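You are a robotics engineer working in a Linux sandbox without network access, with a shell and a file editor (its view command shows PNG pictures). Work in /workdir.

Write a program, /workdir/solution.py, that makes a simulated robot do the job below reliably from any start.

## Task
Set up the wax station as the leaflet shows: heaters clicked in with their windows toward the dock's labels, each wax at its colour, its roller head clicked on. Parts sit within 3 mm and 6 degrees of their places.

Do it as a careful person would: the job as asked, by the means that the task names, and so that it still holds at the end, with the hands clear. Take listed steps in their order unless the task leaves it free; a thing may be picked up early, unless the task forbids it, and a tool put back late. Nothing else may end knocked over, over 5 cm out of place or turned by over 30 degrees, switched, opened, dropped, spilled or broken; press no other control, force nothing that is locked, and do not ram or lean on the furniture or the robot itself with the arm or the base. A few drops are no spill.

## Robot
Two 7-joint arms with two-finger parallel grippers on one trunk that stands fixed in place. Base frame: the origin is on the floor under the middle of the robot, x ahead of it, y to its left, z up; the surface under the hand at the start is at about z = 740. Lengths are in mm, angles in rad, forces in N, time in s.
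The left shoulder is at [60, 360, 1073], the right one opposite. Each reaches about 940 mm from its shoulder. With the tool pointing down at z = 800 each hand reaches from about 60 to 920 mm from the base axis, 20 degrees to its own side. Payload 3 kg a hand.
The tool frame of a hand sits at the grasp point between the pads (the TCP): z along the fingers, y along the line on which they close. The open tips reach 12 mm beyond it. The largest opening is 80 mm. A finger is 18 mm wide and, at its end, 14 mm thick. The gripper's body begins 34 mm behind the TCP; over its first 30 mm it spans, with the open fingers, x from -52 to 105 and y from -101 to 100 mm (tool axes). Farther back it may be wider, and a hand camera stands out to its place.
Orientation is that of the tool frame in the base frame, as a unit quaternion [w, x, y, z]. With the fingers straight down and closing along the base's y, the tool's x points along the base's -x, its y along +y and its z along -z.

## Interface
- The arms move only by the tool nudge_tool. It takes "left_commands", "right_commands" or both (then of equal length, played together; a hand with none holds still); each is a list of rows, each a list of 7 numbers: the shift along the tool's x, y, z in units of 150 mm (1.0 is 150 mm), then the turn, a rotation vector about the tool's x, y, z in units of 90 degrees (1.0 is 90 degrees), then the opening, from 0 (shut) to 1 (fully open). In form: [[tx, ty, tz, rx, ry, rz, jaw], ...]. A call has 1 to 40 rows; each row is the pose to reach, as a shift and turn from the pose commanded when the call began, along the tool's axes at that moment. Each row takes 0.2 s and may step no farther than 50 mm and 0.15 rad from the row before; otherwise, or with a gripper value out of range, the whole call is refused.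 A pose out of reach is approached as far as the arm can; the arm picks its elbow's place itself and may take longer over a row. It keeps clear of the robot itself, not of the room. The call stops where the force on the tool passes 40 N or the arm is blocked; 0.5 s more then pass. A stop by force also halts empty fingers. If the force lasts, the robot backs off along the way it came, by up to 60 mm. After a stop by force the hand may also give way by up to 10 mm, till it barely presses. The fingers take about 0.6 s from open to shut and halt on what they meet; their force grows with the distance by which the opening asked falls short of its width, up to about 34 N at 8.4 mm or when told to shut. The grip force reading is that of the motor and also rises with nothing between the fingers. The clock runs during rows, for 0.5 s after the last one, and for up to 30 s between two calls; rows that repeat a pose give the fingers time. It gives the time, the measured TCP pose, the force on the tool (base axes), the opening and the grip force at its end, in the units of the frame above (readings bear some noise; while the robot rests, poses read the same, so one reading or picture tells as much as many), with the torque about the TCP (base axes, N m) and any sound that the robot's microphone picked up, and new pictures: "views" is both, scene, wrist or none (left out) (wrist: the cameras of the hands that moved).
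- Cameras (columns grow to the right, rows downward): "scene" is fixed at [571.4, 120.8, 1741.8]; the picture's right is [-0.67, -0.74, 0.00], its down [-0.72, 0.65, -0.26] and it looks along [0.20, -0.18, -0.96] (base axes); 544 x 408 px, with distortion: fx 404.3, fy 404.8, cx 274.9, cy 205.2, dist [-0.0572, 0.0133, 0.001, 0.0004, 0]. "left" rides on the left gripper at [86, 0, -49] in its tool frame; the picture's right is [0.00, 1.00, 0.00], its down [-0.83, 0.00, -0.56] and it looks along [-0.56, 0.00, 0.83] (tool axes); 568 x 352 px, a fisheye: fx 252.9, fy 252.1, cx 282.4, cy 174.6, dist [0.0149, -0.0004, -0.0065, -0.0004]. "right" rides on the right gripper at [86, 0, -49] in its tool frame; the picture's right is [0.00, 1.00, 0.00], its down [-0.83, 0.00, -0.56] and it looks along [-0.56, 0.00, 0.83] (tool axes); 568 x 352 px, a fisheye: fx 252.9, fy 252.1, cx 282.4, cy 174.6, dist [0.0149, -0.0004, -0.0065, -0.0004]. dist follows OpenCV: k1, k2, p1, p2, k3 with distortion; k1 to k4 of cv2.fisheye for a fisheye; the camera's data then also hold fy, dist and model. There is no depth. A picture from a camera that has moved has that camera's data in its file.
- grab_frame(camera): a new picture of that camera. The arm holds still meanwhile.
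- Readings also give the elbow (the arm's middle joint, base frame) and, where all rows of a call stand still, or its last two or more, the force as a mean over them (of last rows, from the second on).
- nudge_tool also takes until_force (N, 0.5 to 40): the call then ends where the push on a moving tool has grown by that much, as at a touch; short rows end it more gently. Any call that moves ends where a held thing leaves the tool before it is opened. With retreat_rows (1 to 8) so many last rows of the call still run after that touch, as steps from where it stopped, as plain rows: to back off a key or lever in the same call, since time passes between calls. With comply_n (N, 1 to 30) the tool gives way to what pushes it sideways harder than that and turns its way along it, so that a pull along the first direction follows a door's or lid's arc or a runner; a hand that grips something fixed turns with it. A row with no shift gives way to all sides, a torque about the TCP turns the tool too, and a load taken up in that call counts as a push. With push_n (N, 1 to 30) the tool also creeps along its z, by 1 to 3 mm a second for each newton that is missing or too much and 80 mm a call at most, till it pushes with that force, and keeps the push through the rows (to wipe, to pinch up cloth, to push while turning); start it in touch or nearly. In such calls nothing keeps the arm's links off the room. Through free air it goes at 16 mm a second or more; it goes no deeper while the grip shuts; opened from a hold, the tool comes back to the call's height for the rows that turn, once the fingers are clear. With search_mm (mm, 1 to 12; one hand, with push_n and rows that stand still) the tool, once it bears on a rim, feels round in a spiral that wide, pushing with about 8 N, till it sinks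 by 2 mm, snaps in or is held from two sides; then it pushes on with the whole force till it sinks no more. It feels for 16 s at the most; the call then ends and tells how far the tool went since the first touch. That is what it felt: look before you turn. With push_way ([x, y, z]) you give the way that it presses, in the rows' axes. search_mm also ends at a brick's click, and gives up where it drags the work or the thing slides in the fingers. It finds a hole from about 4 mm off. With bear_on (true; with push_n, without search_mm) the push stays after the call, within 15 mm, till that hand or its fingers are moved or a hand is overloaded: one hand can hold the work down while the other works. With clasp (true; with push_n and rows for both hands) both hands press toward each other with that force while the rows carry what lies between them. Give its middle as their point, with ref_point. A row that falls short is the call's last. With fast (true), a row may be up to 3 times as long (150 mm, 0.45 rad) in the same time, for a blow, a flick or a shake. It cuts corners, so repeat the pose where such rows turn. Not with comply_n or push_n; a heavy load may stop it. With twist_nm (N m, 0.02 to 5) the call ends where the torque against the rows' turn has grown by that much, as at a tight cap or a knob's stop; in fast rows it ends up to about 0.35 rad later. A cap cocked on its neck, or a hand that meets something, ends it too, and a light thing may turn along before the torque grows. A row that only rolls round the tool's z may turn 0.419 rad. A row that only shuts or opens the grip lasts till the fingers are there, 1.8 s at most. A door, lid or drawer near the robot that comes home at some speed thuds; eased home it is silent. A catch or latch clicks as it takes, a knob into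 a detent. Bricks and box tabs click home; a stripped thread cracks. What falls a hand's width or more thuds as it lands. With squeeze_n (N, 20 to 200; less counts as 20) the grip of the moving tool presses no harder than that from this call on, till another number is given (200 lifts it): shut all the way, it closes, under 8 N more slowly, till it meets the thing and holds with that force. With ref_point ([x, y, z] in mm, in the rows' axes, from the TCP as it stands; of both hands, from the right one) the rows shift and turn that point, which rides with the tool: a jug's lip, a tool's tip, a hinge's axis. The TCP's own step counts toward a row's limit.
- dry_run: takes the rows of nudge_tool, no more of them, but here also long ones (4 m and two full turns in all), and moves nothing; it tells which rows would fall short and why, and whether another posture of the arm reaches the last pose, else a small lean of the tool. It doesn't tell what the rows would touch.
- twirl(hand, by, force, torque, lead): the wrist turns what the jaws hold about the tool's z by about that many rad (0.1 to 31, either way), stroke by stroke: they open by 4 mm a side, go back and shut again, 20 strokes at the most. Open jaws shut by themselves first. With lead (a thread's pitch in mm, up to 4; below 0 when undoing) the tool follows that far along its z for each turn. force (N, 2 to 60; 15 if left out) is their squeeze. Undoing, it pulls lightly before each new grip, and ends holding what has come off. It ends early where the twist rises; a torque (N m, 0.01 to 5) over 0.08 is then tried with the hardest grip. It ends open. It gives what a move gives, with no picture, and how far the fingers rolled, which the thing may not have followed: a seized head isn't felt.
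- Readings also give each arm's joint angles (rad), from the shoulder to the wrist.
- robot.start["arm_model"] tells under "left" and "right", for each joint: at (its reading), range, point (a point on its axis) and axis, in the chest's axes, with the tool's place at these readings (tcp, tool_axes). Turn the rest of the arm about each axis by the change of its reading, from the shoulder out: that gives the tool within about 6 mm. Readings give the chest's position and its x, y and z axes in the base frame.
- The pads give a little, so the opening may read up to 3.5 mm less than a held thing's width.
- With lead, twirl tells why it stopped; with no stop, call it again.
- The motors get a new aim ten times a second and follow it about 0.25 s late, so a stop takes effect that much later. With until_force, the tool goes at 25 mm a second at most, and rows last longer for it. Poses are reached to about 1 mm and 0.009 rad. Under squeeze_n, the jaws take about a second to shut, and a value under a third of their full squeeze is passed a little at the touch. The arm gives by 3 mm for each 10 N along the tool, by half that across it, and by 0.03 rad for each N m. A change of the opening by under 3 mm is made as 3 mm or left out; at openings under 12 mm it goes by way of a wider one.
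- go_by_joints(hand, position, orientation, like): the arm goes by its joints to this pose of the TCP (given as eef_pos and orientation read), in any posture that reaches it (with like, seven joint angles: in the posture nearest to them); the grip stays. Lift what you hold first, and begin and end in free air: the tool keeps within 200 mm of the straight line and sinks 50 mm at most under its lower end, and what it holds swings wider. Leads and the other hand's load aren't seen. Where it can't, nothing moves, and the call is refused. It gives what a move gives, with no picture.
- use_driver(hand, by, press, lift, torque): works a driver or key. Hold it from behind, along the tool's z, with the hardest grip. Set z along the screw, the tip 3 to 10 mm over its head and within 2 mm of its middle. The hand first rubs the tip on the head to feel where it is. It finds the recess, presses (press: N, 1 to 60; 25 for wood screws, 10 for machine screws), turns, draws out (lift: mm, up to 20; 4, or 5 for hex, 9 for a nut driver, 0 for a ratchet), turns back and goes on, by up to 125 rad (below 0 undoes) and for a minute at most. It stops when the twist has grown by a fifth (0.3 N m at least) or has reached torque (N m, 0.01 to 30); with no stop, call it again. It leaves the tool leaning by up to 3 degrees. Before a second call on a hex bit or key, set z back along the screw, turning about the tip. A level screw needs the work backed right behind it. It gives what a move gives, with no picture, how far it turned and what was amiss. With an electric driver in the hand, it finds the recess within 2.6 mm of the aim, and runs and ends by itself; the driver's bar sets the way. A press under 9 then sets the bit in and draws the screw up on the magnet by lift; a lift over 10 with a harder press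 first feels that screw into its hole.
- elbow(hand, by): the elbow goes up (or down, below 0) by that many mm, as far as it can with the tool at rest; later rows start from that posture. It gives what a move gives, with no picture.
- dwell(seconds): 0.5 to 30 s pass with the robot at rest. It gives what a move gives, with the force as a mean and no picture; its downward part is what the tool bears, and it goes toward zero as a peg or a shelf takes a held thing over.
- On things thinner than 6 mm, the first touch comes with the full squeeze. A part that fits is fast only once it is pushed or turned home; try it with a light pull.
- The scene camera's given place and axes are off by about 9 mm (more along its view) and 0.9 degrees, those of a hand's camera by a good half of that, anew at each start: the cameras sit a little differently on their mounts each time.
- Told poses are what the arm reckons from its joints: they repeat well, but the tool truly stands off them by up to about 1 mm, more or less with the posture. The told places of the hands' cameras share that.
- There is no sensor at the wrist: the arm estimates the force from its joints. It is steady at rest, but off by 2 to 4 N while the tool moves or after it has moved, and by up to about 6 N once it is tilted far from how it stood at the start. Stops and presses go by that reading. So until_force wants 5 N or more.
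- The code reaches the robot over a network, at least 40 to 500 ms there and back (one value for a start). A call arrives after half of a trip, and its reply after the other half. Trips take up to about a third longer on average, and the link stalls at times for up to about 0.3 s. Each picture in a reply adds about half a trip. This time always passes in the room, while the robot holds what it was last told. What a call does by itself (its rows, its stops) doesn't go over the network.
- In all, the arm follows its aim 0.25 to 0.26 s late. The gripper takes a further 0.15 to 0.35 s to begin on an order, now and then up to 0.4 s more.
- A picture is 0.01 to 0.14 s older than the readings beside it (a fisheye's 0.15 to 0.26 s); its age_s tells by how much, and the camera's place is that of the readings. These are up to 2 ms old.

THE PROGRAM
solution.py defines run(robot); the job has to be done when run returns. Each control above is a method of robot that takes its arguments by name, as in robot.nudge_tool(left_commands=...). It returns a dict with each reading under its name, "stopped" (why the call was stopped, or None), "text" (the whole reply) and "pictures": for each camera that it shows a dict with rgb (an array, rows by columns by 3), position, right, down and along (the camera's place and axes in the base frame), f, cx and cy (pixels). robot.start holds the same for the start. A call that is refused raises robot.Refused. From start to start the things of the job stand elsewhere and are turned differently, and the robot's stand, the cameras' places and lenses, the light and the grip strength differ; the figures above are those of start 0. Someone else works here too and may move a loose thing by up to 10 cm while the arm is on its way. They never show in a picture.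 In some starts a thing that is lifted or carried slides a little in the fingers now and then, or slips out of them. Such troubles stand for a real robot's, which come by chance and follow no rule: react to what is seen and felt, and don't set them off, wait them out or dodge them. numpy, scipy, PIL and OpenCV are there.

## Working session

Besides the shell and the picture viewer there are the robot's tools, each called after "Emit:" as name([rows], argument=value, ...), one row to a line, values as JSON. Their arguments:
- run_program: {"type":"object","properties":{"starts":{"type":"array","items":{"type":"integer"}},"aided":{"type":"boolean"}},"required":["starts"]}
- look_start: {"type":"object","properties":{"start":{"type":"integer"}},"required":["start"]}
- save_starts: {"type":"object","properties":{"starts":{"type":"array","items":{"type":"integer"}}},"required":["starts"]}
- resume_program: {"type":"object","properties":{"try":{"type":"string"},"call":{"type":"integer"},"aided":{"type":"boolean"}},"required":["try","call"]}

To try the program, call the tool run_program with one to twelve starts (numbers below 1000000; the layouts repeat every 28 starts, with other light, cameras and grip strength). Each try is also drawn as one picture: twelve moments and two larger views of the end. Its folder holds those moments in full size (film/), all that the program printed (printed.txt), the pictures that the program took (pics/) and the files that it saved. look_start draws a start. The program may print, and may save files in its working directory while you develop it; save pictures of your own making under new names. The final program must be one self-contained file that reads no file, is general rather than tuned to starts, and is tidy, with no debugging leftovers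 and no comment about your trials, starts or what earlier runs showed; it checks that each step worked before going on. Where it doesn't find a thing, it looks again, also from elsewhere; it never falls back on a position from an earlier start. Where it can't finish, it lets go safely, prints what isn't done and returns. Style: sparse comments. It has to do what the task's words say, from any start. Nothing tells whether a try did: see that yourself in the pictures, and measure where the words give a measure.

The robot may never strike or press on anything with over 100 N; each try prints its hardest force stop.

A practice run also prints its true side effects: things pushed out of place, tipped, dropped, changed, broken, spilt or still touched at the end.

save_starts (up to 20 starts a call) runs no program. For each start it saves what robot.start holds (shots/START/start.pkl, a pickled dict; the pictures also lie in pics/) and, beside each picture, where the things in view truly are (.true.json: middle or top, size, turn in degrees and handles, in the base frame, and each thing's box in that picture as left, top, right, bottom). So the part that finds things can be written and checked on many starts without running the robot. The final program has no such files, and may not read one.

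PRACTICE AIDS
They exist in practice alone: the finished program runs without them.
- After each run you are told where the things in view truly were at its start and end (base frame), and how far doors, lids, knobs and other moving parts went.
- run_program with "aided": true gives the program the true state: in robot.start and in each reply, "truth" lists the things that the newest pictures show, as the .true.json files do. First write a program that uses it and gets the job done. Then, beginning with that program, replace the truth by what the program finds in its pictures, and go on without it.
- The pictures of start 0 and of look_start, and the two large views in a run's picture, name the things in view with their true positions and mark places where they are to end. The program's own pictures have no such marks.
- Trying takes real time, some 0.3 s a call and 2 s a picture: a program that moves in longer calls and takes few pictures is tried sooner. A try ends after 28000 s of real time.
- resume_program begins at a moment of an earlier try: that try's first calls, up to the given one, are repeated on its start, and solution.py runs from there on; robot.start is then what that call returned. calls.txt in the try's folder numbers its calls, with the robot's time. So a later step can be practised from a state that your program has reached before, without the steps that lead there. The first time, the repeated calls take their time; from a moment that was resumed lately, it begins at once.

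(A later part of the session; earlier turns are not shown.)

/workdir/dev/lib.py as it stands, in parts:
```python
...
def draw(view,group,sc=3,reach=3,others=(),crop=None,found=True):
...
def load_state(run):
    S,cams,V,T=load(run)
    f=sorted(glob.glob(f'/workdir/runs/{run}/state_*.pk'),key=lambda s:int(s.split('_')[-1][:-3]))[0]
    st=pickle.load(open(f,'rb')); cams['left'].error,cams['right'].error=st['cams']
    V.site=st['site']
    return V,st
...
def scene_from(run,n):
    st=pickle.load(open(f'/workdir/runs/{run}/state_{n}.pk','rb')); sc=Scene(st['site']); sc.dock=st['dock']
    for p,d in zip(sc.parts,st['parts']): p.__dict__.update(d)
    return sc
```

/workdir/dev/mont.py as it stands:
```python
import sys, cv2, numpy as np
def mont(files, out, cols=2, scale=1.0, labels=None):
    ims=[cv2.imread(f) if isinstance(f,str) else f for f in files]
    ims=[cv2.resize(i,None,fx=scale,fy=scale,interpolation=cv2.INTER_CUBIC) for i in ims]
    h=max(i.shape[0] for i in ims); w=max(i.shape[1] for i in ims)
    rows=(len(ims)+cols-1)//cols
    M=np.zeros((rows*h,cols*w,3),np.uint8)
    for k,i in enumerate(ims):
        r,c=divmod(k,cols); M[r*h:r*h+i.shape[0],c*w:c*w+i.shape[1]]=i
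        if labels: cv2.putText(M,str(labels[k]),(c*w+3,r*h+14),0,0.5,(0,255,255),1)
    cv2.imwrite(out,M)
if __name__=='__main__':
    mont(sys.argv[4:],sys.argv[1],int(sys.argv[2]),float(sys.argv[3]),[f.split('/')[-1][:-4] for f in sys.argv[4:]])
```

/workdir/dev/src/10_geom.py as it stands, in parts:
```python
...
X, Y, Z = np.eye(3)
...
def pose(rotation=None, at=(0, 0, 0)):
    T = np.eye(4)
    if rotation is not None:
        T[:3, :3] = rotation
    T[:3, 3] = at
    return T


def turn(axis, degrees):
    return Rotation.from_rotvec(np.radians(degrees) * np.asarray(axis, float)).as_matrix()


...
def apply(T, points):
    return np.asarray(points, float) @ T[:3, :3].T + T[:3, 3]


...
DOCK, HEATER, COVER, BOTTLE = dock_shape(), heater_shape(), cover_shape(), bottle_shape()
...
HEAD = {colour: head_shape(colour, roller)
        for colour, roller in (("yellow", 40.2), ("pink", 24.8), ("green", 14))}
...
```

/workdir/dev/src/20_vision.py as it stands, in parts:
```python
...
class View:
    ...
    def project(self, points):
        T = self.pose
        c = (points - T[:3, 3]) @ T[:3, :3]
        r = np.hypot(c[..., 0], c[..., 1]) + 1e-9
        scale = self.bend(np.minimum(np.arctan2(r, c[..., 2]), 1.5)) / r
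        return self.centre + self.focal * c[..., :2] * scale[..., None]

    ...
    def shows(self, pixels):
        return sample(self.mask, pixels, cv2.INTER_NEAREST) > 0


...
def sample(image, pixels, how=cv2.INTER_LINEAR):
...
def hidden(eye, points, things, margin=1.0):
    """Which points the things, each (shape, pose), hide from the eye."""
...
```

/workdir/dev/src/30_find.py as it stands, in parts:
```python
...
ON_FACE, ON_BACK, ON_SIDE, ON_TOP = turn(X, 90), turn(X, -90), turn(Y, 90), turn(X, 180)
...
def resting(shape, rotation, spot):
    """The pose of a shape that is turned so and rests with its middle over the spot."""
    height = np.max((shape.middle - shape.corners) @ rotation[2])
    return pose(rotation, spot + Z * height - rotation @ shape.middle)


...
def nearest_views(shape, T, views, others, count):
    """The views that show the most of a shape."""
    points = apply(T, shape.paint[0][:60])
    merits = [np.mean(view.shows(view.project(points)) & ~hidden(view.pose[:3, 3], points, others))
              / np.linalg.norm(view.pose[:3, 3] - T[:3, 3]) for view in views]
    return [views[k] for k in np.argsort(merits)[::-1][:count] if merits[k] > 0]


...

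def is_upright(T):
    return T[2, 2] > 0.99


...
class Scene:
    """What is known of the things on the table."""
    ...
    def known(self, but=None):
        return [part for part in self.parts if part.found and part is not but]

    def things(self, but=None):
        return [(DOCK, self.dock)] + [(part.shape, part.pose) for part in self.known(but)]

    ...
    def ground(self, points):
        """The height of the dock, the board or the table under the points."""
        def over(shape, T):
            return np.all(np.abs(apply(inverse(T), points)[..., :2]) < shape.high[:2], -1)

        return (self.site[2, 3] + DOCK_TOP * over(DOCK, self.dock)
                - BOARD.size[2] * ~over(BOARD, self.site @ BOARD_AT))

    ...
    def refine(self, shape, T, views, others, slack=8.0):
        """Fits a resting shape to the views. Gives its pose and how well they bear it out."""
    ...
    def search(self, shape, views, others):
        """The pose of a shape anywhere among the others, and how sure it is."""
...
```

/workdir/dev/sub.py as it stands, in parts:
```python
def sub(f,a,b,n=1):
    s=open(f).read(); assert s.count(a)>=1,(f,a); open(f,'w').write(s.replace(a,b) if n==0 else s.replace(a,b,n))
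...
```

View /workdir/dev/cov.png

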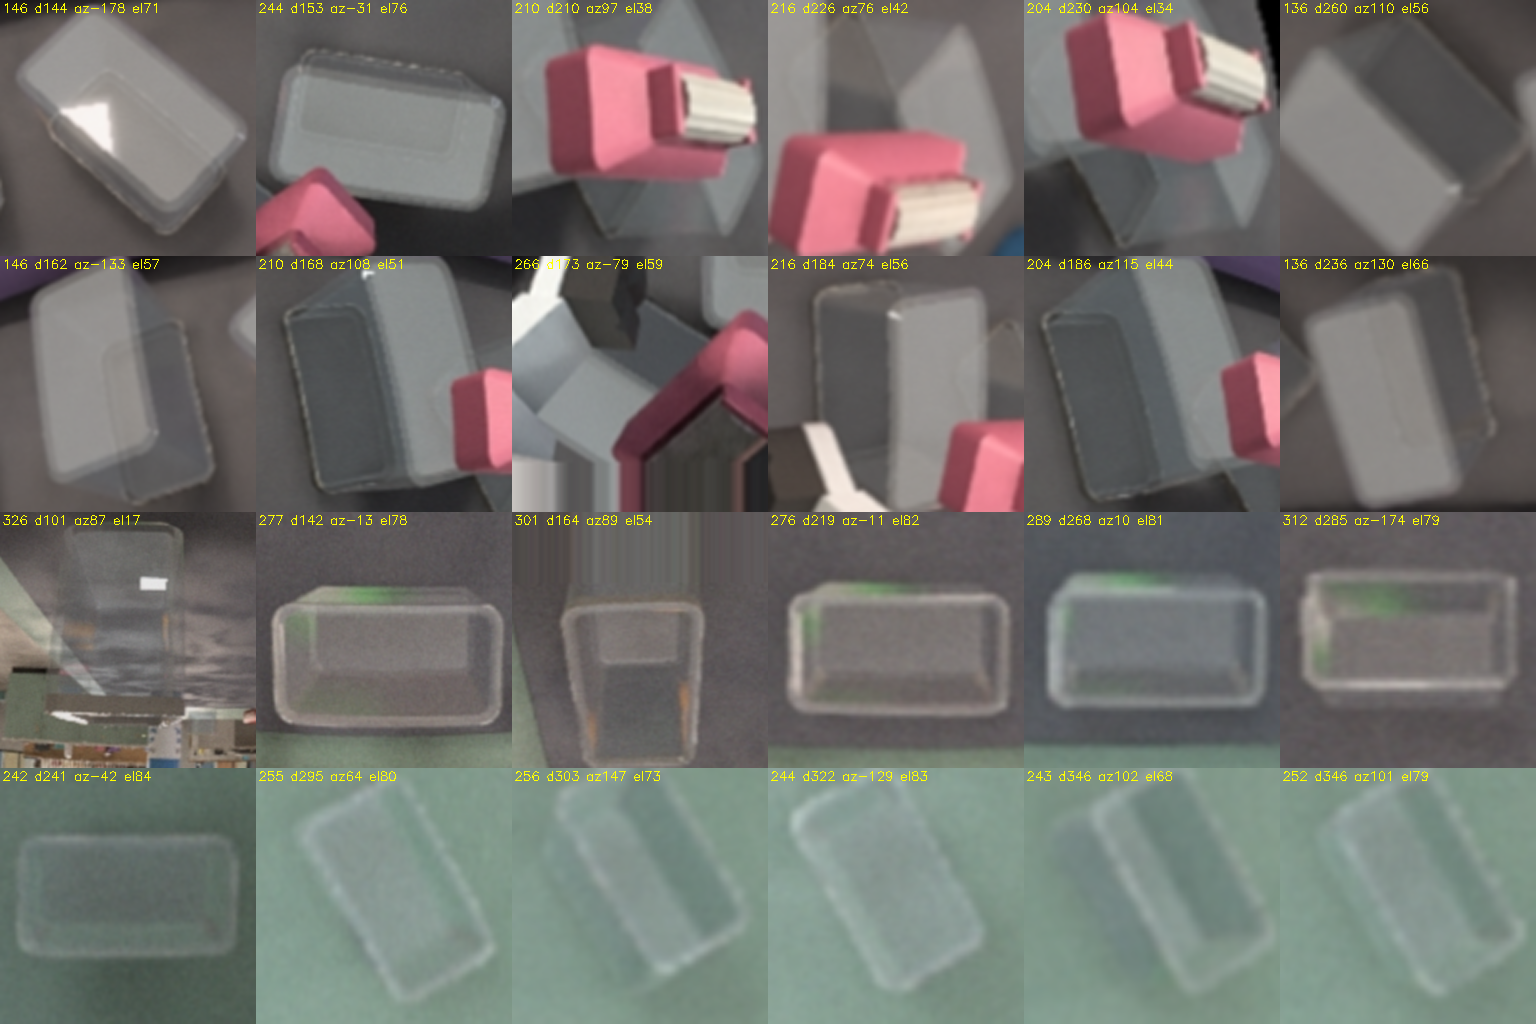

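```bash
cd /workdir; cat dev/sub.py; cat dev/src/50_plan.py
```

```text
def sub(f,a,b,n=1):
    s=open(f).read(); assert s.count(a)>=1,(f,a); open(f,'w').write(s.replace(a,b) if n==0 else s.replace(a,b,n))
G='/workdir/dev/src/10_geom.py'; V='/workdir/dev/src/20_vision.py'; F='/workdir/dev/src/30_find.py'; J='/workdir/dev/src/60_job.py'; P='/workdir/dev/src/50_plan.py'; A='/workdir/dev/src/40_arm.py'; D='/workdir/dev/debug.py'
def cut(f,a,b,new):
    s=open(f).read(); i=s.index(a); j=s.index(b,i); open(f,'w').write(s[:i]+new+s[j:])


# ---------------------------------------------------------------- room for the hand

# The hand behind its fingers, in the tool frame: palm, body, plug, camera, bracket and flange.
HAND = [((-22, -102, -45), (22, 102, -34)), ((-32, -102, -100), (32, 102, -45)),
        ((-52, -15, -84), (-31, 15, -45)), ((72, -13, -85), (105, 13, -48)),
        ((28, -13, -95), (78, 13, -70)), ((-55, -55, -265), (55, 55, -100))]
UPPER_ARM, FOREARM = 326.6, 392.8
WRIST = np.array([((-80.0, -80.0, -62.0), (80.0, 80.0, 62.0))])
FINGER = [((-9, 0, -5), (9, 14, 12)), ((-9, 0, -13), (9, 18, -5)), ((-10, 3, -34), (10, 27, -13))]


def hand_boxes(opening):
    fingers = np.array(FINGER, float) + Y * opening / 2
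    return np.concatenate([HAND, fingers, np.sort(fingers * (1, -1, 1), axis=1)])


class Obstacles:
    """Boxes, each (low corner, high corner, pose)."""

    def __init__(self, boxes):
        self.middles = np.array([apply(T, np.add(low, high) / 2) for low, high, T in boxes])
        self.halves = np.array([np.subtract(high, low) / 2 for low, high, T in boxes])
        self.axes = np.array([T[:3, :3] for _, _, T in boxes])

    def clearance(self, boxes, poses, enough=15.0):
        """For each pose, the least gap between the boxes (in its frame) and these obstacles."""
        halves, turns = (boxes[:, 1] - boxes[:, 0]) / 2, poses[:, :3, :3]
        middles = boxes.mean(1) @ turns.transpose(0, 2, 1) + poses[:, None, :3, 3]
        spread = halves @ np.abs(turns).transpose(0, 2, 1)
        least = np.full(len(poses), enough)
        for middle, half, axes in zip(self.middles, self.halves, self.axes):
            near = np.abs(middles - middle) < spread + np.abs(axes) @ half + enough
            n, k = np.nonzero(near.all(2))
            if not len(n):
                continue
            own = turns[n].transpose(0, 2, 1)
            crossed = np.cross(own[:, :, None], axes.T).reshape(-1, 9, 3)
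            crossed[np.linalg.norm(crossed, axis=2) < 1e-3] = Z
            ways = np.concatenate([own, np.broadcast_to(axes.T, own.shape), unit(crossed)], 1)
            gaps = (np.abs(ways @ (middles[n, k] - middle)[..., None])
                    - np.abs(ways @ turns[n]) @ halves[k, :, None] - np.abs(ways @ axes) @ half[:, None])
            np.minimum.at(least, n, gaps[..., 0].max(1))
        return least


def boxes_of(things):
    return [(shape.low, shape.high, T) for shape, T in things]


def wrists(arm, tools):
    """Where the wrist joint is for each tool pose, taken to lie on the shoulder's side."""
    fingers = tools[:, :3, 2]
    flange = tools[:, :3, 3] - 207 * fingers
    back = arm.shoulder - flange
    return flange + 88 * unit(back - fingers * np.sum(back * fingers, 1)[:, None])


def arm_clearance(arm, obstacles, boxes, tools, enough=15.0):
    """For each tool pose, how far the boxes and the wrist joint stay from the obstacles."""
    joints = np.tile(np.eye(4), (len(tools), 1, 1))
    joints[:, :3, 3] = wrists(arm, tools)
    return np.minimum(obstacles.clearance(boxes, tools, enough), obstacles.clearance(WRIST, joints, enough))


def awkwardness(arm, tools):
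    """A cost for each tool pose, infinite where it is out of the arm's reach."""
    fingers = tools[:, :3, 2]
    tilt = np.degrees(np.arccos(np.clip(-fingers[:, 2], -1, 1)))
    wrist = wrists(arm, tools) - arm.shoulder
    roll = np.abs(wrapped(spin_of(tools) - heading(wrist.T) + 45 * arm.side))
    inward = -np.sum(fingers[:, :2] * unit(wrist[:, :2]), 1)
    length = np.linalg.norm(wrist, axis=1)
    # The forearm dips from a raised elbow, and the wrist bends up from it only a little.
    dip = (np.arccos(np.minimum((FOREARM ** 2 + length ** 2 - UPPER_ARM ** 2) / (2 * FOREARM * length), 1))
           - np.arcsin(wrist[:, 2] / length) + np.radians(12))
    bend = np.degrees(np.arcsin(np.cos(dip) * fingers[:, 2] - np.sin(dip) * inward))
    cost = (np.maximum(length - 680, 0) / 10 + np.maximum(tilt - 45, 0) / 6 + np.maximum(bend - 10, 0) / 6
            + np.maximum(roll - 125, 0) / 10 + 3 * np.maximum(inward, 0))
    return np.where((length < 713) & (length > 300) & (tilt < 71) & (bend < 24) & (roll < 160), cost, np.inf)


# ---------------------------------------------------------------- choosing grasps

def hold(tilt, height):
    """A tool pose in a part's frame, closing along its width with the camera at its back."""
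    return pose(turn(X, tilt) @ np.c_[Y, X, -Z], Z * height)


def width_in(shape, grasp):
    """How wide the shape is between the pads."""
    lowest = grasp[2, 3] - 13
    return np.ptp(np.vstack([solid.corners for solid in shape.solids
                             if solid.corners[:, 2].max() > lowest]) @ grasp[:3, 1])


def look_alikes(shape, count=24):
    count = {"heater": 1, "bottle": count}.get(shape.kind, 2)
    return np.array([pose(turn(Z, 360 * k / count)) for k in range(count)])


def opening_for(shape, grasp, skew=0):
    skew = np.radians(abs(skew))
    return width_in(shape, grasp) / np.cos(skew) + 18 * np.tan(skew) + 12


def skewed(tool, degrees):
    return pose(turn(Z, degrees) @ tool[:3, :3], tool[:3, 3])


def clears(shape, grasp):
    own = Obstacles([(s.corners.min(0), s.corners.max(0), np.eye(4)) for s in shape.solids])
    return own.clearance(np.array(HAND, float), grasp[None])[0] > 2


# The heights at which each kind is held for seating, and for shifting it about; the best first.
SEATING_HEIGHTS = {"heater": [86.0, 103.0], "wax": [90.0], "head": [17.5], "cover": [47.0],
                   "bottle": [80.0, 110.0]}
SHIFTING_HEIGHTS = {"heater": [72, 88, 50], "wax": [80, 96, 55], "head": [11], "cover": [32, 15],
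                    "bottle": [70, 45, 102]}


def shifting_grasps(shape):
    """Grasps from all round a shape, each with a cost."""
    quarters = {"heater": 4, "bottle": 1}.get(shape.kind, 2)
    axes = [(k / 2, pose(turn(Z, 90 * quarter), Z * height)) for quarter in range(quarters)
            for k, height in enumerate(SHIFTING_HEIGHTS[shape.kind])]
    axes += [(6, pose(turn(Y, angle), shape.middle)) for angle in (-90, 90)]
    grasps = [(cost, axis @ hold(tilt, 0) @ pose(at=-9 * Z))
              for cost, axis in axes for tilt in range(-175, 180, 10)]
    return [(cost, grasp) for cost, grasp in grasps if opening_for(shape, grasp) <= OPEN and clears(shape, grasp)]


class Move(collections.namedtuple("Move", "cost arm start grasp end seats skew", defaults=[0])):
    """One arm takes a part from start to end, which is its seat or a free spot."""

    def grip(self, T):
        """The tool pose for taking the part at a pose."""
        return skewed(T @ self.grasp, self.skew)

    def resembles(self, other):
        return self.arm is other.arm and self.seats == other.seats and all(
            np.linalg.norm(A[:3, 3] - B[:3, 3]) < 15 and degrees_between(A, B) < 7
            for A, B in ((self.grip(self.start), other.grip(other.start)),
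                         (self.end @ self.grasp, other.end @ other.grasp)))


class Planner:
    """Finds ways to bring one part to its seat, if need be by way of free spots on the table."""

    def __init__(self, scene, arms, part):
        self.scene, self.arms, self.part, self.shape = scene, arms, part, part.shape
        self.loose = [p for p in scene.known(part) if not p.seated and p.shape is not TRAY]
        self.things = self.obstacles(scene.known(part))
        self.floor = Obstacles(scene.floor())
        self.starts = part.pose @ look_alikes(self.shape)

    def obstacles(self, parts):
        things = [(DOCK, self.scene.dock)] + [(p.shape, p.pose) for p in parts]
        return Obstacles(boxes_of(things) + self.scene.backdrop())

    def costs(self, arm, poses, grasp, things=None, gape=12):
        """The cost of having the hand on the part at each of its poses."""
        tools = (poses @ grasp).reshape(-1, 4, 4)
        costs = np.full(len(tools), np.inf)
        open_ = np.flatnonzero((np.abs(tools[:, 2, 1]) < 0.15) & (tools[:, 2, 2] < -0.3))
        costs[open_] = awkwardness(arm, tools[open_]) + (tools[open_, 2, 0] < -0.1)
        boxes = hand_boxes(width_in(self.shape, grasp) + gape)
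        for obstacles, least, weight in ((self.floor, 1.4, 0.0), (things or self.things, 2.5, 0.3)):
            open_ = np.flatnonzero(np.isfinite(costs))
            gaps = arm_clearance(arm, obstacles, boxes, tools[open_])
            costs[open_] += np.where(gaps > least, weight * (15 - gaps), np.inf)
        return costs.reshape(poses.shape[:-2])

    def turning(self, start, ends):
        """A cost for turning the bottle, whose label should stay to the front."""
        turned = np.degrees(np.arctan2(ends[..., 1, 0], ends[..., 0, 0])) - heading(start[:3, 0])
        return np.abs(wrapped(turned, 180)) / 2 * (self.shape is BOTTLE and is_upright(start))

    def seatings(self, seat):
        """The grasps with which an arm can seat the part."""
        ends, heights = seat @ look_alikes(self.shape), SEATING_HEIGHTS[self.shape.kind]
        raised = np.array([shifted(end, Z * 110) for end in ends])
        for rank, height in enumerate(heights):
            # The highest grip is made to fit between the neighbours.
            snug = rank == len(heights) - 1 and self.shape is not BOTTLE
            things = self.obstacles(self.loose if snug else self.scene.known(self.part))
            for arm, tilt in itertools.product(self.arms, range(30, 60, 5)):
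                grasp = hold(tilt, height)
                costs = self.costs(arm, ends, grasp, things, 6) + awkwardness(arm, raised @ grasp)
                if np.isfinite(costs.min()) and clears(self.shape, grasp):
                    yield costs.min() + abs(tilt - 40) / 10 + 2 * rank, arm, grasp, ends[costs.argmin()]

    def direct(self, seat):
        moves = [Move(cost + more + self.turning(start, end), arm, start, grasp, end, True)
                 for cost, arm, grasp, end in self.seatings(seat)
                 for more, start in zip(self.costs(arm, self.starts, grasp), self.starts)]
        return sorted((m for m in moves if np.isfinite(m.cost)), key=lambda m: m.cost)

    def places(self):
        """Poses in which the part could be put down, a row of look-alikes for each, and their costs."""
        spots = self.scene.spots(15)
        local = apply(inverse(self.scene.site), spots)[:, :2]
        spots = spots[np.all((local > WORKTOP[0] + 50) & (local < (470, -60)), 1)]
        room = np.min([np.linalg.norm(np.maximum(np.abs(apply(inverse(T), spots) - shape.middle)
                                                 - shape.size / 2, 0)[:, :2], axis=1) - shape.size[2] / 3
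                       for shape, T in self.scene.things(self.part)], axis=0)
        chosen = []
        for spot in spots[np.argsort(-room)]:
            if all(np.linalg.norm(spot - other) > 55 for other in chosen):
                chosen.append(spot)
        lying = [] if is_upright(self.part.pose) else [p for p in TOPPLED[self.shape.kind] if p is not ON_TOP]
        poses = np.array([resting(self.shape, self.scene.site[:3, :3] @ turn(Z, yaw) @ posture, spot)
                          for postures, count, step in ((UPRIGHT, 36, 20), (lying, 18, 30))
                          for spot in chosen[:count] for posture in postures
                          for yaw in range(0, 360 // len(look_alikes(self.shape, 2)) if step == 20 else 360, step)])
        box = np.array([(self.shape.low, self.shape.high)])
        gaps = self.things.clearance(box, poses, 30.0)
        under = self.scene.ground(box_corners(*box[0] + ((-10,), (10,))) @ poses[:, :3, :3].transpose(0, 2, 1)
                                  + poses[:, None, :3, 3])
        good = (gaps > 12) & (np.ptp(under, axis=1) == 0)
        return poses[good, None] @ look_alikes(self.shape, 4), (30 - gaps[good]) / 10

    def holds(self):
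        """Each arm with each grasp, and the cost of having that at each of the places."""
        return [(cost, arm, grasp, self.costs(arm, self.places[0], grasp) + self.places[1][:, None] / 2)
                for cost, grasp in shifting_grasps(self.shape) for arm in self.arms]

    def remaining(self, seat):
        """For each place, the cost of getting from there to the seat."""
        places = self.places[0]
        left = np.full(len(places), np.inf)
        for cost, arm, grasp, _ in self.seatings(seat):
            left = np.minimum(left, cost + self.costs(arm, places, grasp).min(1))
        extra = np.array([[cost + 8] for cost, *_ in self.holds])
        table = np.array([costs.min(1) for *_, costs in self.holds])
        for _ in range(3):
            left = np.minimum(left, np.min(table + extra + np.min(table + left, 1, keepdims=True), 0))
        return left

    def picks(self, arm, grasp, things):
        """The ways to get the part into a grasp. A fallen one may be gripped askew, which turns it."""
        for skew in (0,) if is_upright(self.part.pose) else (0, -15, 15, -30, 30):
            gape = opening_for(self.shape, grasp, skew) - width_in(self.shape, grasp)
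            starts = np.array([skewed(start @ grasp, skew) @ inverse(grasp) for start in self.starts])
            costs = self.costs(arm, starts, grasp, things, gape)
            start = self.starts[costs.argmin()]
            if (np.isfinite(costs.min()) and opening_for(self.shape, grasp, skew) <= OPEN
                    and clears(self.shape, inverse(start) @ skewed(start @ grasp, skew))):
                yield costs.min() + abs(skew) / 3, start, skew

    def toward(self, left, things=None):
        """For each way to take the part, the move to the place that leaves the least to do."""
        places, moves = self.places[0], []
        left = left + np.linalg.norm(places[:, 0, :3, 3] - self.part.pose[:3, 3], axis=1) / 200
        for cost, arm, grasp, costs in self.holds:
            for more, start, skew in self.picks(arm, grasp, things):
                total = cost + more + costs + left[:, None] + self.turning(start, places)
                end = places.reshape(-1, 4, 4)[total.argmin()]
                moves.append(Move(total.min(), arm, start, grasp, end, False, skew))
        return sorted((m for m in moves if np.isfinite(m.cost)), key=lambda m: m.cost)

    def by_spot(self, seat):
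        return self.toward(self.remaining(seat))

    def aside(self, tool):
        """Moves that only take the part well out of the way of a hand."""
        places = self.places[0][:, 0]
        hand = Obstacles([(low, high, tool) for low, high in hand_boxes(OPEN)])
        gaps = hand.clearance(np.array([(self.shape.low, self.shape.high)]), places, 60.0)
        return self.toward(np.where(gaps > 55, 10 * (1 - places[:, 2, 2]), np.inf))

    def blockers(self, seat):
        """The loose things that keep the hand from the part, each with that hand's pose."""
        fixed = self.obstacles([p for p in self.scene.known(self.part) if p not in self.loose])
        alone = [(p, Obstacles(boxes_of([(p.shape, p.pose)]))) for p in self.loose]
        ways = []
        for move in self.toward(self.remaining(seat), fixed)[:60]:
            tool = move.grip(move.start)
            boxes = hand_boxes(opening_for(self.shape, move.grasp, move.skew))
            ways.append([(p, tool) for p, thing in alone
                         if arm_clearance(move.arm, thing, boxes, tool[None])[0] <= 2.5])
        found = {}
        for part, tool in itertools.chain(*sorted(ways, key=len)):
            found.setdefault(part, tool)
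        return list(found.items())[:3]
```

```bash
cd /workdir; cat dev/src/40_arm.py; dev/lg 022_start7 400 | grep -v '^    ' | grep -B3 -A2 "wasn't gripped" | sed 's/\.[0-9]\([] ]\)/\1/g' | cut -c1-170 | head -24
```

```text
# ---------------------------------------------------------------- arms

DOWN = np.diag([-1.0, 1.0, -1.0])
OPEN = 80.0
EASY_JOINTS = [-0.1, 0.1, 0.0, 2.0, 0.0, 1.0, -2.1]


class Setback(Exception):
    """A step didn't go as it should."""


class Slip(Setback):
    """The held part has left the fingers."""


def attitude(azimuth, tilt, spin):
    """Tool axes with the fingers tilted from straight down toward the azimuth."""
    return turn(Z, azimuth) @ turn(Y, -tilt) @ turn(Z, spin - azimuth) @ DOWN


def spin_of(T):
    return heading((T[..., 1, 1] - T[..., 0, 0], -T[..., 0, 1] - T[..., 1, 0]))


def at_height(T, z):
    return shifted(T, Z * (z - T[2, 3]))


class Arm:
    def __init__(self, robot, name):
        self.robot, self.name, self.camera = robot, name, Camera()
        self.side = 1 if name == "left" else -1
        self.shoulder = np.array([60.0, 360.0 * self.side, 1073.0])
        self.rest = pose(attitude(0, 0, -120 * self.side), (620, 460 * self.side, 1050))
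        self.load, self.held = None, None  # the part in the fingers, and its pose in the tool frame
        self.clicked = False
        self.take(robot.start)
        self.jaw = min(self.opening, OPEN)

    def take(self, reply):
        w, x, y, z = reply[self.name + "_orientation"]
        self.tool = pose(Rotation.from_quat([x, y, z, w]).as_matrix(), reply[self.name + "_eef_pos"])
        self.opening = reply[self.name + "_opening"]
        self.joints = reply[self.name + "_joint angles"]
        heard = str(reply.get("heard"))
        self.clicked = (self.clicked or "snap" in heard) and "pop" not in heard
        self.force = np.linalg.norm(reply[self.name + "_contact_force"])
        self.stopped = reply.get("stopped")

    def coordinates(self, T):
        """Position, swing of the fingers from straight down, and spin within the wrist's range."""
        swing = unit(np.cross(-Z, T[:3, 2])) * np.arccos(np.clip(-T[2, 2], -1, 1))
        middle = heading(T[:3, 3] - 207 * T[:3, 2] - self.shoulder) - 45 * self.side
        return np.r_[T[:3, 3], swing, np.radians(middle + wrapped(spin_of(T) - middle))]

    def between(self, start, end, step, angle=0.13):
        a, b = self.coordinates(start), self.coordinates(end)
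        d = b - a
        count = int(max(np.linalg.norm(d[:3]) / step, np.linalg.norm(d[3:]) / angle)) + 1
        c = a + d * np.linspace(0, 1, count + 1)[1:, None]
        axes = Rotation.from_rotvec(c[:, 3:6]) * Rotation.from_rotvec(c[:, 6:] * Z)
        return [pose(R @ DOWN, at) for R, at in zip(axes.as_matrix(), c[:, :3])]

    def path(self, stops, step, angle=0.13):
        return [T for a, b in zip([self.tool, *stops], stops) for T in self.between(a, b, step, angle)]

    def rows(self, path):
        rows, last = [], np.zeros(3)
        for T in path:
            shift, swing = np.split(untwist(inverse(self.tool) @ T), 2)
            last = min(swing, swing - 2 * np.pi * unit(swing), key=lambda v: np.linalg.norm(v - last))
            rows.append([*(shift / 150).tolist(), *(last / (np.pi / 2)).tolist(), float(self.jaw / OPEN)])
        return rows

    def reaches(self, stops):
        for step in range(100, 1000, 100):
            path = self.path(stops, step, step / 200)
            if len(path) <= 40:
                break
        try:
            reply = self.robot.dry_run(**{self.name + "_commands": self.rows(path)})
        except self.robot.Refused:
            return False
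        return "every row is in reach" in reply

    def send(self, path, **options):
        rows = {self.name + "_commands": self.rows(path)}
        opening = self.opening
        try:
            reply = self.robot.nudge_tool(**rows, views="none", **options)
        except self.robot.Refused as refusal:
            raise Setback(f"a move was refused: {refusal}") from None
        self.take(reply)
        log('   ',self.name[0],len(path),options,'jaw %.0f'%self.jaw,'->',self.tool[:3,3],'off',self.tool[:3,3]-path[-1][:3,3],'%.1f'%self.off(path[-1])[1],'F',np.array(reply[self.name+'_contact_force']),'op',self.opening,'q',np.array(self.joints),reply['clock'],self.stopped or '',reply.get('heard') or '',level=1)  #DBG
        if self.load and ("left the tool" in str(self.stopped) or self.opening < opening - 6):
            part, self.load = self.load, None
            part.pose, part.found = self.tool @ self.held, False
            raise Slip(f"the {part.name} slipped out")

    def move(self, *stops, step=40, **options):
        """Goes through the stops. Tells whether nothing ended the move early."""
        stops = list(stops)
        while stops:
            path = []
            while stops:
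                leg = self.between(path[-1] if path else self.tool, stops[0], step)
                for T in leg:
                    if len(path) == 40 or degrees_between(self.tool, T) > 150:
                        break
                    path.append(T)
                else:
                    stops.pop(0)
                    continue
                break
            self.send(path, **options)
            if self.stopped:
                return False
        return True

    def off(self, T):
        return np.linalg.norm(T[:3, 3] - self.tool[:3, 3]), degrees_between(T, self.tool)

    def go(self, *stops, within=3.0, step=40):
        """Moves through free air and makes sure of arriving."""
        goal = stops[-1]
        for _ in range(4):
            if not self.move(*stops, step=step):
                raise Setback(f"the {self.name} arm was stopped: {self.stopped}")
            far, turned = self.off(goal)
            if far < within and turned < max(within / 2, 0.45):
                return
            if self.force > 15:
                raise Setback(f"the {self.name} hand met something")
            stops = [goal]
        if far > 6 or turned > 4:
            raise Setback(f"the {self.name} arm fell short by {far:.0f} mm")

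    def is_wound_up(self):
        """Passing over the shoulder can leave its joints half a turn off, close to their ends."""
        return max(abs(self.joints[0]), abs(self.joints[2])) > 1.6

    def unwind(self):
        x, y, z, w = Rotation.from_matrix(self.rest[:3, :3]).as_quat().tolist()
        with contextlib.suppress(self.robot.Refused):
            self.take(self.robot.go_by_joints(hand=self.name, position=self.rest[:3, 3].tolist(),
                                              orientation=[w, x, y, z], like=EASY_JOINTS))
        log('  unwound',self.name,np.array(self.joints),self.stopped or '')  #DBG

    def set_jaw(self, opening, **options):
        self.jaw = min(opening, OPEN)
        self.send([self.tool] * 3, **options)

    def lower(self, T, force=8, step=5):
        """Goes down to a pose gently. Tells whether it got there without touching anything."""
        return self.move(T, step=step, until_force=force)

    def sink(self, T, within=3.0):
        """Goes down into room that should be free, ready to stop at a touch."""
        if not self.lower(T, 12, step=25):
            raise Setback(f"the {self.name} hand met something on its way down")
        if self.off(T)[0] > within:
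            self.go(T, within=within)

    def push(self, *forces):
        """Pushes straight down with one force after the other."""
        for force in forces:
            self.send([self.tool] * 8, push_n=force, push_way=(-self.tool[2, :3]).tolist(), comply_n=3)

    def carrying(self, T):
        """The tool pose that puts the held part at a pose."""
        return T @ inverse(self.held)

    def let_go(self, by):
        self.load = None
        self.set_jaw(self.opening + by)

    def rise(self, by):
        self.go(shifted(self.tool, Z * by), step=20)

    def look(self):
        picture = self.robot.grab_frame(camera=self.name)["pictures"][self.name]
        return View(picture, self.camera, self.opening)
 before grip heater 0.60 moved [-0 0 2] at [777 130. 779] yaw 82 tilt 90 | true-me [0 -0. -1] yaw -5 tilt 90
 doubt oil bottle 0.22 0.15
 doubt cover 0.19 0.24
SETBACK the heater wasn't gripped
 CHECKPOINT 234
 confirm yellow roller head 0.71 at [653 61 761] yaw 95 tilt 0 | true-me [1 -1 0] yaw -85 tilt 0
--
 before grip heater 0.53 moved [-0 1 0] at [780 126 779] yaw -57 tilt 88 | true-me [1 -0 -1] yaw -5 tilt 90
 doubt oil bottle 0.23 0.15
 doubt cover 0.24 0.18
SETBACK the heater wasn't gripped
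 CHECKPOINT 253
 confirm cover 0.77 at [718. 8 771] yaw 13 tilt 0 | true-me [-0. -1 0] yaw 13 tilt 0
--
 before grip heater 0.51 moved [-0 0 1] at [781. 124 779] yaw 126 tilt 88 | true-me [1. -0 -1] yaw -5 tilt 90
 doubt oil bottle 0.25 0.16
 doubt cover 0.26 0.11
SETBACK the heater wasn't gripped
 CHECKPOINT 273
 confirm cover 0.62 at [717 8 771] yaw 14 tilt 0 | true-me [0 -1 0] yaw 13 tilt 0
```

```bash
cd /workdir; dev/lg 022_start7 400 | grep -B12 "wasn't gripped" | grep -v "doubt\|shot" | sed 's/ q \[.*\]//; s/\.[0-9]\([] ]\)/\1/g' | cut -c1-190 | head -24; dev/lg 022_start7 400 | grep -A3 "heater wasn't gripped" | tail -3 | cut -c1-150;  dev/lg 022_start7 400 | grep "^plan heater" | tail -4
```

```text
search cover 0.58 at [672 206 765] yaw 98 tilt 92 | true-me [0 -0 3] yaw -82 tilt 90
plan heater left c19 az -87 t 35v L637 -> az -90 t 55^ L624 h93 to [759 250 747] up skew 30
    l 19 {} jaw 64 -> [775 172 918. ] off [-0 -0 -0] 0 F [-3 2. -0] op 62 409 
 before grip heater 0.83 moved [0 -0 -1] at [778. 129 777] yaw 112 tilt 88 | true-me [-0. 0 0] yaw -5 tilt 90
    l 4 {'until_force': 12} jaw 64 -> [776 173 835] off [-0. 0 0. ] 0 F [-2 1. -0] op 62 413 
 before grip heater 0.60 moved [-0 0 2] at [777 130. 779] yaw 82 tilt 90 | true-me [0 -0. -1] yaw -5 tilt 90
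    l 1 {} jaw 64 -> [775 173 834] off [-0. 0 -0] 0 F [-2 2 -1. ] op 62 414 
    l 10 {'until_force': 8} jaw 64 -> [776 172 787] off [0 -0 1. ] 0 F [-1 0 -0] op 62 417 
    l 3 {'squeeze_n': 200} jaw 0 -> [773 172 787] off [-2 -0 -0] 1 F [-7 -0 0] op 43 418 
SETBACK the heater wasn't gripped
--
 confirm cover 0.74 at [717 8 771] yaw 14 tilt 0 | true-me [0 -1 0] yaw 13 tilt 0
search heater 0.76 at [781 127 776] yaw -62 tilt 89 | true-me [0 -1 1] yaw -5 tilt 90
plan heater left c19 az -84 t 34v L632 -> az 70 t 55^ L665 h93 to [729 100 747] up skew 30
    l 19 {} jaw 64 -> [776 169 919] off [0 -0 0] 0 F [-3 -0 0] op 63 444 
 before grip heater 0.79 moved [0 -2 1] at [781 125 778] yaw -69 tilt 88 | true-me [0 0 -0] yaw -5 tilt 90
    l 4 {'until_force': 12} jaw 64 -> [776 168 832] off [0 0 -1. ] 0 F [-2 0 -0] op 63 448 
 before grip heater 0.53 moved [-0 1 0] at [780 126 779] yaw -57 tilt 88 | true-me [1 -0 -1] yaw -5 tilt 90
    l 1 {} jaw 64 -> [775 169 834. ] off [-0 0 0] 0 F [-3 1 -1] op 63 449 
    l 10 {'until_force': 8} jaw 64 -> [774 169 788] off [-0 -0. 0] 0 F [-2 0 0] op 63 452 
    l 3 {'squeeze_n': 200} jaw 0 -> [772 169 788] off [-2 0 0. ] 1 F [-9 1 0] op 44 454 
SETBACK the heater wasn't gripped
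--
 confirm cover 0.77 at [718. 8 771] yaw 13 tilt 0 | true-me [-0. -1 0] yaw 13 tilt 0
    l 3 {} jaw 56 -> [771.6 166.9 788.7] off [-0.2 0.2 0. ] 0.1 F [-4. 2.4 -1.7] op 55.9 q [-0.2 1. 0.5 1.7 0.1 0.2 -1. ] 493.9 
    l 3 {} jaw 56 -> [774.7 167.8 828.5] off [3.1 0.9 -0.2] 1.4 F [-3.6 -0.6 -2.2] op 55.9 q [-0.2 0.9 0.5 1.7 0.2 0.2 -1. ] 495.2 
    l 1 {} jaw 56 -> [771.5 166.3 828.7] off [-0.1 -0.6 0. ] 0.4 F [-3.5 0.4 -2.8] op 55.9 q [-0.2 0.9 0.5 1.7 0.2 0.2 -1. ] 496.0 
plan heater left c0.4 az-100 t 40^ L565 -> az 0 t 40^ L647 h86 SEAT
plan heater left c19.6 az -87 t 35v L637 -> az -90 t 55^ L624 h93 to [759.9 250.3 747.8] up skew 30
plan heater left c19.9 az -84 t 34v L632 -> az 70 t 55^ L665 h93 to [729.8 100.3 747.8] up skew 30
plan heater left c20.4 az -82 t 34v L630 -> az -90 t 55^ L624 h93 to [759.9 250.3 747.8] up skew 30
```

```bash
cd /workdir; cat runs/022_start*/fine.txt | grep -v '^    \|CHECKP' | awk '/^plan/{p=$0;next} /before grip/{if(p!=""){q=p;p=""; c=(q~/skew -?[13]/)?6:0; if(c)print q}} c>0&&!/before/{print;c--; if(/SETBACK|in hand/)c=0}' | cut -c1-150 | head -20; echo; dev/lg 022_start4 400 | grep -B5 "things aren't" | grep -v "^    [lr] " | sed 's/\.[0-9]\([] ]\)/\1/g' | cut -c1-150 | tail -12
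```

```text
plan cover left c10.2 az -46 t  5v L678 -> az-100 t 45^ L581 h21 to [683.5 218.2 748.2] up skew -15
SETBACK the cover wasn't gripped
plan cover left c18.9 az -29 t  5v L681 -> az-120 t  5^ L657 h33 to [761.6 182.6 763.5] lying skew -15
  in hand cover 0.04 0.14 0.16 UNSEEN
plan heater right c17.1 az -16 t 25v L574 -> az -10 t 65^ L674 h76 to [728.6 158.3 748.2] up skew 15
  in hand heater 0.27 0.76 SLID change [-1.9  0.1  0.5] [-0.9  1.2 -0.7] at [730.2 157.6 813.9] yaw 170 tilt 1 | true-me [-1.2  2.4  1.1] yaw -11 tilt
plan heater left c13.3 az -88 t 40v L729 -> az -90 t 45^ L641 h94 to [782.2 258.7 748.6] up skew 15
SETBACK things aren't where they were
plan heater left c12.1 az -88 t 44v L728 -> az -90 t 45^ L641 h94 to [782.2 258.7 748.6] up skew 15
  in hand heater 0.88 0.88 change [-0.1 -0.3 -4.2] [ 0.  -0.  -0.1] at [782.  259.1 809.8] yaw -90 tilt 0 | true-me [ 3.  -1.1  0.2] yaw 90 tilt 4
plan heater left c19.6 az -87 t 35v L637 -> az -90 t 55^ L624 h93 to [759.9 250.3 747.8] up skew 30
SETBACK the heater wasn't gripped
plan heater left c19.9 az -84 t 34v L632 -> az  70 t 55^ L665 h93 to [729.8 100.3 747.8] up skew 30
SETBACK the heater wasn't gripped
plan heater left c20.4 az -82 t 34v L630 -> az -90 t 55^ L624 h93 to [759.9 250.3 747.8] up skew 30
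SETBACK the heater wasn't gripped

--
 before grip pink roller head 0.61 moved [0 -0 0. ] at [758 50 761] yaw 110 tilt 0 | true-me [-1 0 0] yaw -70 tilt 0
 before grip pink roller head 0.14 moved [-0 0 0. ] at [758. 50 761] yaw 109 tilt 0 | true-me [-1. 0 0] yaw -70 tilt 0
SETBACK things aren't where they were
--
 before grip pink roller head 0.69 moved [0 0 0. ] at [758 51 761] yaw 110 tilt 0 | true-me [-1 -0 0] yaw -70 tilt 0
 before grip pink roller head 0.16 moved [-0 -0 0. ] at [757 50 761] yaw 109 tilt 0 | true-me [-0 0 0] yaw -70 tilt 0
SETBACK things aren't where they were
--
 before grip pink roller head 0.66 moved [0 1 0. ] at [759 51 761] yaw 110 tilt 0 | true-me [-2 -0 0] yaw -70 tilt 0
 before grip pink roller head 0.15 moved [-1 -1. 0. ] at [758. 50 761] yaw 109 tilt 0 | true-me [-1. 0 0] yaw -70 tilt 0
SETBACK things aren't where they were
```

```bash
cd /workdir; grep -B3 "before grip pink roller head 0.1" runs/022_start4/fine.txt | grep shot | head -2; grep -B3 "before grip cover 0.[012]" runs/022_start21/fine.txt | grep "shot\|before" | head -6 | cut -c1-150; cat > dev/t_x.py <<'E'
exec(open('/workdir/dev/lib.py').read())
import re
run='022_start4'
V,st=load_state(run)
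L=open(f'/workdir/runs/{run}/fine.txt').read().split('\n')
k=[i for i,l in enumerate(L) if 'before grip pink roller head 0.1' in l][0]
n=int(re.search(r'shot (\d+)',[l for l in L[:k] if '[shot' in l][-1]).group(1))
t=[t for t in V.S[n]['truth'] if 'pink' in t['name']]; print(t)
T=pose(turn(Z,110),(758,50,747.5))
a=draw(V[n],[(HEAD['pink'],T)],sc=2); b=draw(V[n-1],[(HEAD['pink'],T)],sc=2)
cv2.imwrite('dev/x.png',cv2.resize(np.hstack([a,b]),None,fx=0.6,fy=0.6))
E
python3 dev/t_x.py
```

```text
    [shot 102 call 424]
    [shot 108 call 442]
  before grip cover 0.89 moved [ 0.3 -4.8  3.1] at [716.5   3.5 761.6] yaw 14 tilt 90 | true-me [-0.5  3.5  1.4] yaw 14 tilt 90
    [shot 164 call 688]
  before grip cover 0.19 moved [3.8 3.5 3.3] at [718.    6.3 765.3] yaw 19 tilt 89 | true-me [-2.   0.7 -2.3] yaw 14 tilt 90
  before grip cover 0.51 moved [-0.9  2.3  0. ] at [773.6 249.9 771.8] yaw 171 tilt 0 | true-me [ 1.4 -1.9  0.2] yaw 170 tilt 180
    [shot 182 call 760]
  before grip cover 0.29 moved [0.7 0.4 0. ] at [774.3 250.3 771.8] yaw 170 tilt 0 | true-me [ 0.7 -2.3  0.2] yaw 170 tilt 180
[{'name': 'pink roller head', 'centre': [757.0, 51.0, 762.0], 'size': [46.0, 22.0, 28.0], 'yaw': -70.0, 'tilt': 0, 'foot_top_z': [748.0, 776.0]}]
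```

View /workdir/dev/x.png

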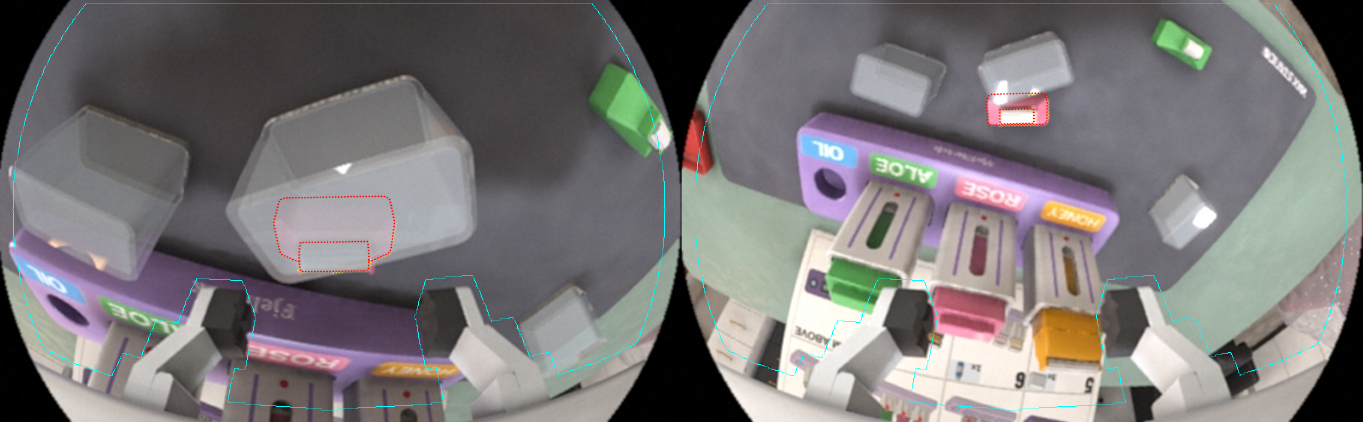

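```bash
cd /workdir; python3 - <<'E'
exec(open('dev/sub.py').read())
sub(F,'''def is_upright(T):''','''def rim_evidence(T, views, others):
    """How plainly the views show a cover's bright rim at the end where the pose has its mouth."""
    if T[2, 2] > 0.7:
        return 0.05
    rim = np.array([(*(side * np.array(point)), 0, *(side * normal)) for side in (-1, 1) for point, normal in
                    [((x, 15), Y) for x in range(-18, 19, 6)] + [((27.5, y), X) for y in range(-8, 9, 4)]])
    if T[2, 2] < -0.7:
        points, inward = rim[:, :3], -rim[:, 3:]
    else:
        points, inward = rim[rim[:, 3:] @ T[2, :3] > 0.6, :3], Z[None]
    lines = apply(T, points[:, None] + np.arange(-7.0, 10)[:, None] * inward[:, None])
    ridges = [0.0]
    for view in nearest_views(COVER, T, views, others, 4):
        pixels = view.project(lines)
        seen = view.shows(pixels).all(1) & ~hidden(view.pose[:3, 3], lines[:, 7], others)
        if seen.sum() > 2:
            light = sample(view.smooth, pixels[seen]).mean(2) + 1
            ridge = np.max(light[:, 4:-4] / np.maximum(light[:, :-8], light[:, 8:]), 1) - 1
            ridges.append(min(np.median(ridge), 0.3))
    return np.mean(ridges)


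def is_upright(T):''')
E
cat > dev/t_rim.py <<'E'
exec(open('/workdir/dev/lib.py').read())
import re
FL=pose(turn(X,180),Z*48)
def test(run,idx,centre,yaw,tilt):
    V,st=load_state(run); views=[V[i] for i in idx]
    sc=Scene(st['site'])
    if tilt==90:
        c=[resting(COVER,turn(Z,y)@p,np.r_[centre[:2],sc.ground(np.array(centre,float))]) for y in (yaw,yaw+90) for p in (ON_FACE,ON_SIDE)]
    else: c=[resting(COVER,turn(Z,yaw),np.r_[centre[:2],sc.ground(np.array(centre,float))])]
    T,s=max((sc.refine(COVER,T,views,[]) for T in c),key=lambda r:r[1])
    print(run,centre,tilt,'%.2f'%s,'ev %.2f %.2f'%(rim_evidence(T,views,[]),rim_evidence(T@FL,views,[])),'mouth',-T[:3,2])
test('022_start21',range(147,151),(760,120,764),-80,90)
test('022_start21',range(159,163),(716,8,764),14,90)
test('022_start21',range(177,181),(776,248,772),170,180)
test('022_start21',[176],(776,248,772),170,180)
test('022_start21',[175],(776,248,772),170,180)
test('022_start0',range(229,233),(752,84,764),-90,90)
test('022_start0',range(125,129),(792,-464,756),100,90)
test('022_start0',range(242,243),(760,-488,764),-150,180)
test('022_start0',range(243,247),(760,-488,764),-150,180)
test('022_start0',range(289,293),(640,84,772),-90,180)
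test('022_start7',range(55,59),(672,207,766),-82,90)
for run in sorted(glob.glob('/workdir/runs/02[012]_*')):
    run=run.split('/')[-1]
    try: V,st=load_state(run)
    except Exception as e: continue
    sc=scene_from(run,int(sorted(glob.glob(f'/workdir/runs/{run}/state_*.pk'),key=lambda s:int(s.split('_')[-1][:-3]))[0].split('_')[-1][:-3]))
    out=[]
    for p in sc.known():
        if p.shape is COVER:
            out.append('%.2f/%.2f'%tuple(rim_evidence(p.pose@FL,[V[i] for i in r],sc.things(p)) for r in (range(1,17),(1,2,9,10))))
    print(run,out)
E
OMP_NUM_THREADS=1 python3 dev/t_rim.py
```

```text
022_start21 (760, 120, 764) 90 0.73 ev 0.23 -0.01 mouth [ 0.99  0.16 -0.04]
022_start21 (716, 8, 764) 90 0.57 ev -0.01 0.18 mouth [-0.24  0.97  0.07]
022_start21 (776, 248, 772) 180 0.45 ev 0.05 0.14 mouth [-0. -0. -1.]
022_start21 (776, 248, 772) 180 0.30 ev 0.05 0.15 mouth [-0. -0. -1.]
022_start21 (776, 248, 772) 180 0.49 ev 0.05 0.11 mouth [-0. -0. -1.]
022_start0 (752, 84, 764) 90 0.64 ev 0.23 -0.01 mouth [ 1.   -0.05  0.04]
022_start0 (792, -464, 756) 90 0.06 ev -0.01 0.00 mouth [ 0.98  0.2  -0.01]
022_start0 (760, -488, 764) 180 0.18 ev 0.05 0.04 mouth [-0. -0. -1.]
022_start0 (760, -488, 764) 180 0.06 ev 0.05 0.06 mouth [-0. -0. -1.]
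022_start0 (640, 84, 772) 180 0.31 ev 0.05 0.17 mouth [-0. -0. -1.]
022_start7 (672, 207, 766) 90 0.68 ev 0.23 -0.01 mouth [ 0.99  0.14 -0.01]
020_start280 ['-0.00/-0.01', '-0.00/-0.01', '-0.00/-0.00']
020_start282 ['0.00/-0.01', '0.00/-0.01', '-0.00/-0.00']
020_start285 ['0.00/-0.01', '-0.00/-0.01', '0.00/-0.01']
020_start291 ['0.00/-0.01', '-0.00/-0.01', '-0.00/-0.00']
021_start311 ['-0.01/-0.01', '-0.00/-0.01', '-0.00/-0.01']
021_start312 ['-0.01/-0.01', '-0.00/-0.01', '-0.01/0.00']
021_start315 ['-0.00/-0.01', '-0.00/-0.01', '-0.00/-0.01']
021_start319 ['-0.00/-0.00', '-0.00/-0.01', '-0.00/-0.01']
021_start323 ['0.00/-0.00', '0.00/-0.00', '0.00/-0.00']
021_start329 ['0.00/-0.00', '0.00/-0.01', '-0.00/-0.00']
021_start332 ['-0.00/-0.01', '-0.00/-0.01', '-0.00/-0.01']
021_start334 ['0.00/-0.00', '0.00/-0.01', '0.00/-0.01']
022_start0 ['0.00/-0.01', '-0.00/-0.02', '-0.00/-0.00']
022_start1 ['0.00/-0.00', '-0.00/-0.01', '-0.01/-0.01']
022_start15 ['-0.00/-0.01', '-0.00/-0.00', '-0.00/-0.01']
022_start21 ['0.00/-0.01', '0.00/-0.00', '-0.00/-0.01']
022_start4 ['-0.01/-0.01', '-0.00/-0.01', '-0.01/-0.00']
022_start7 ['-0.00/-0.01', '-0.01/-0.00', '-0.00/-0.00']
```

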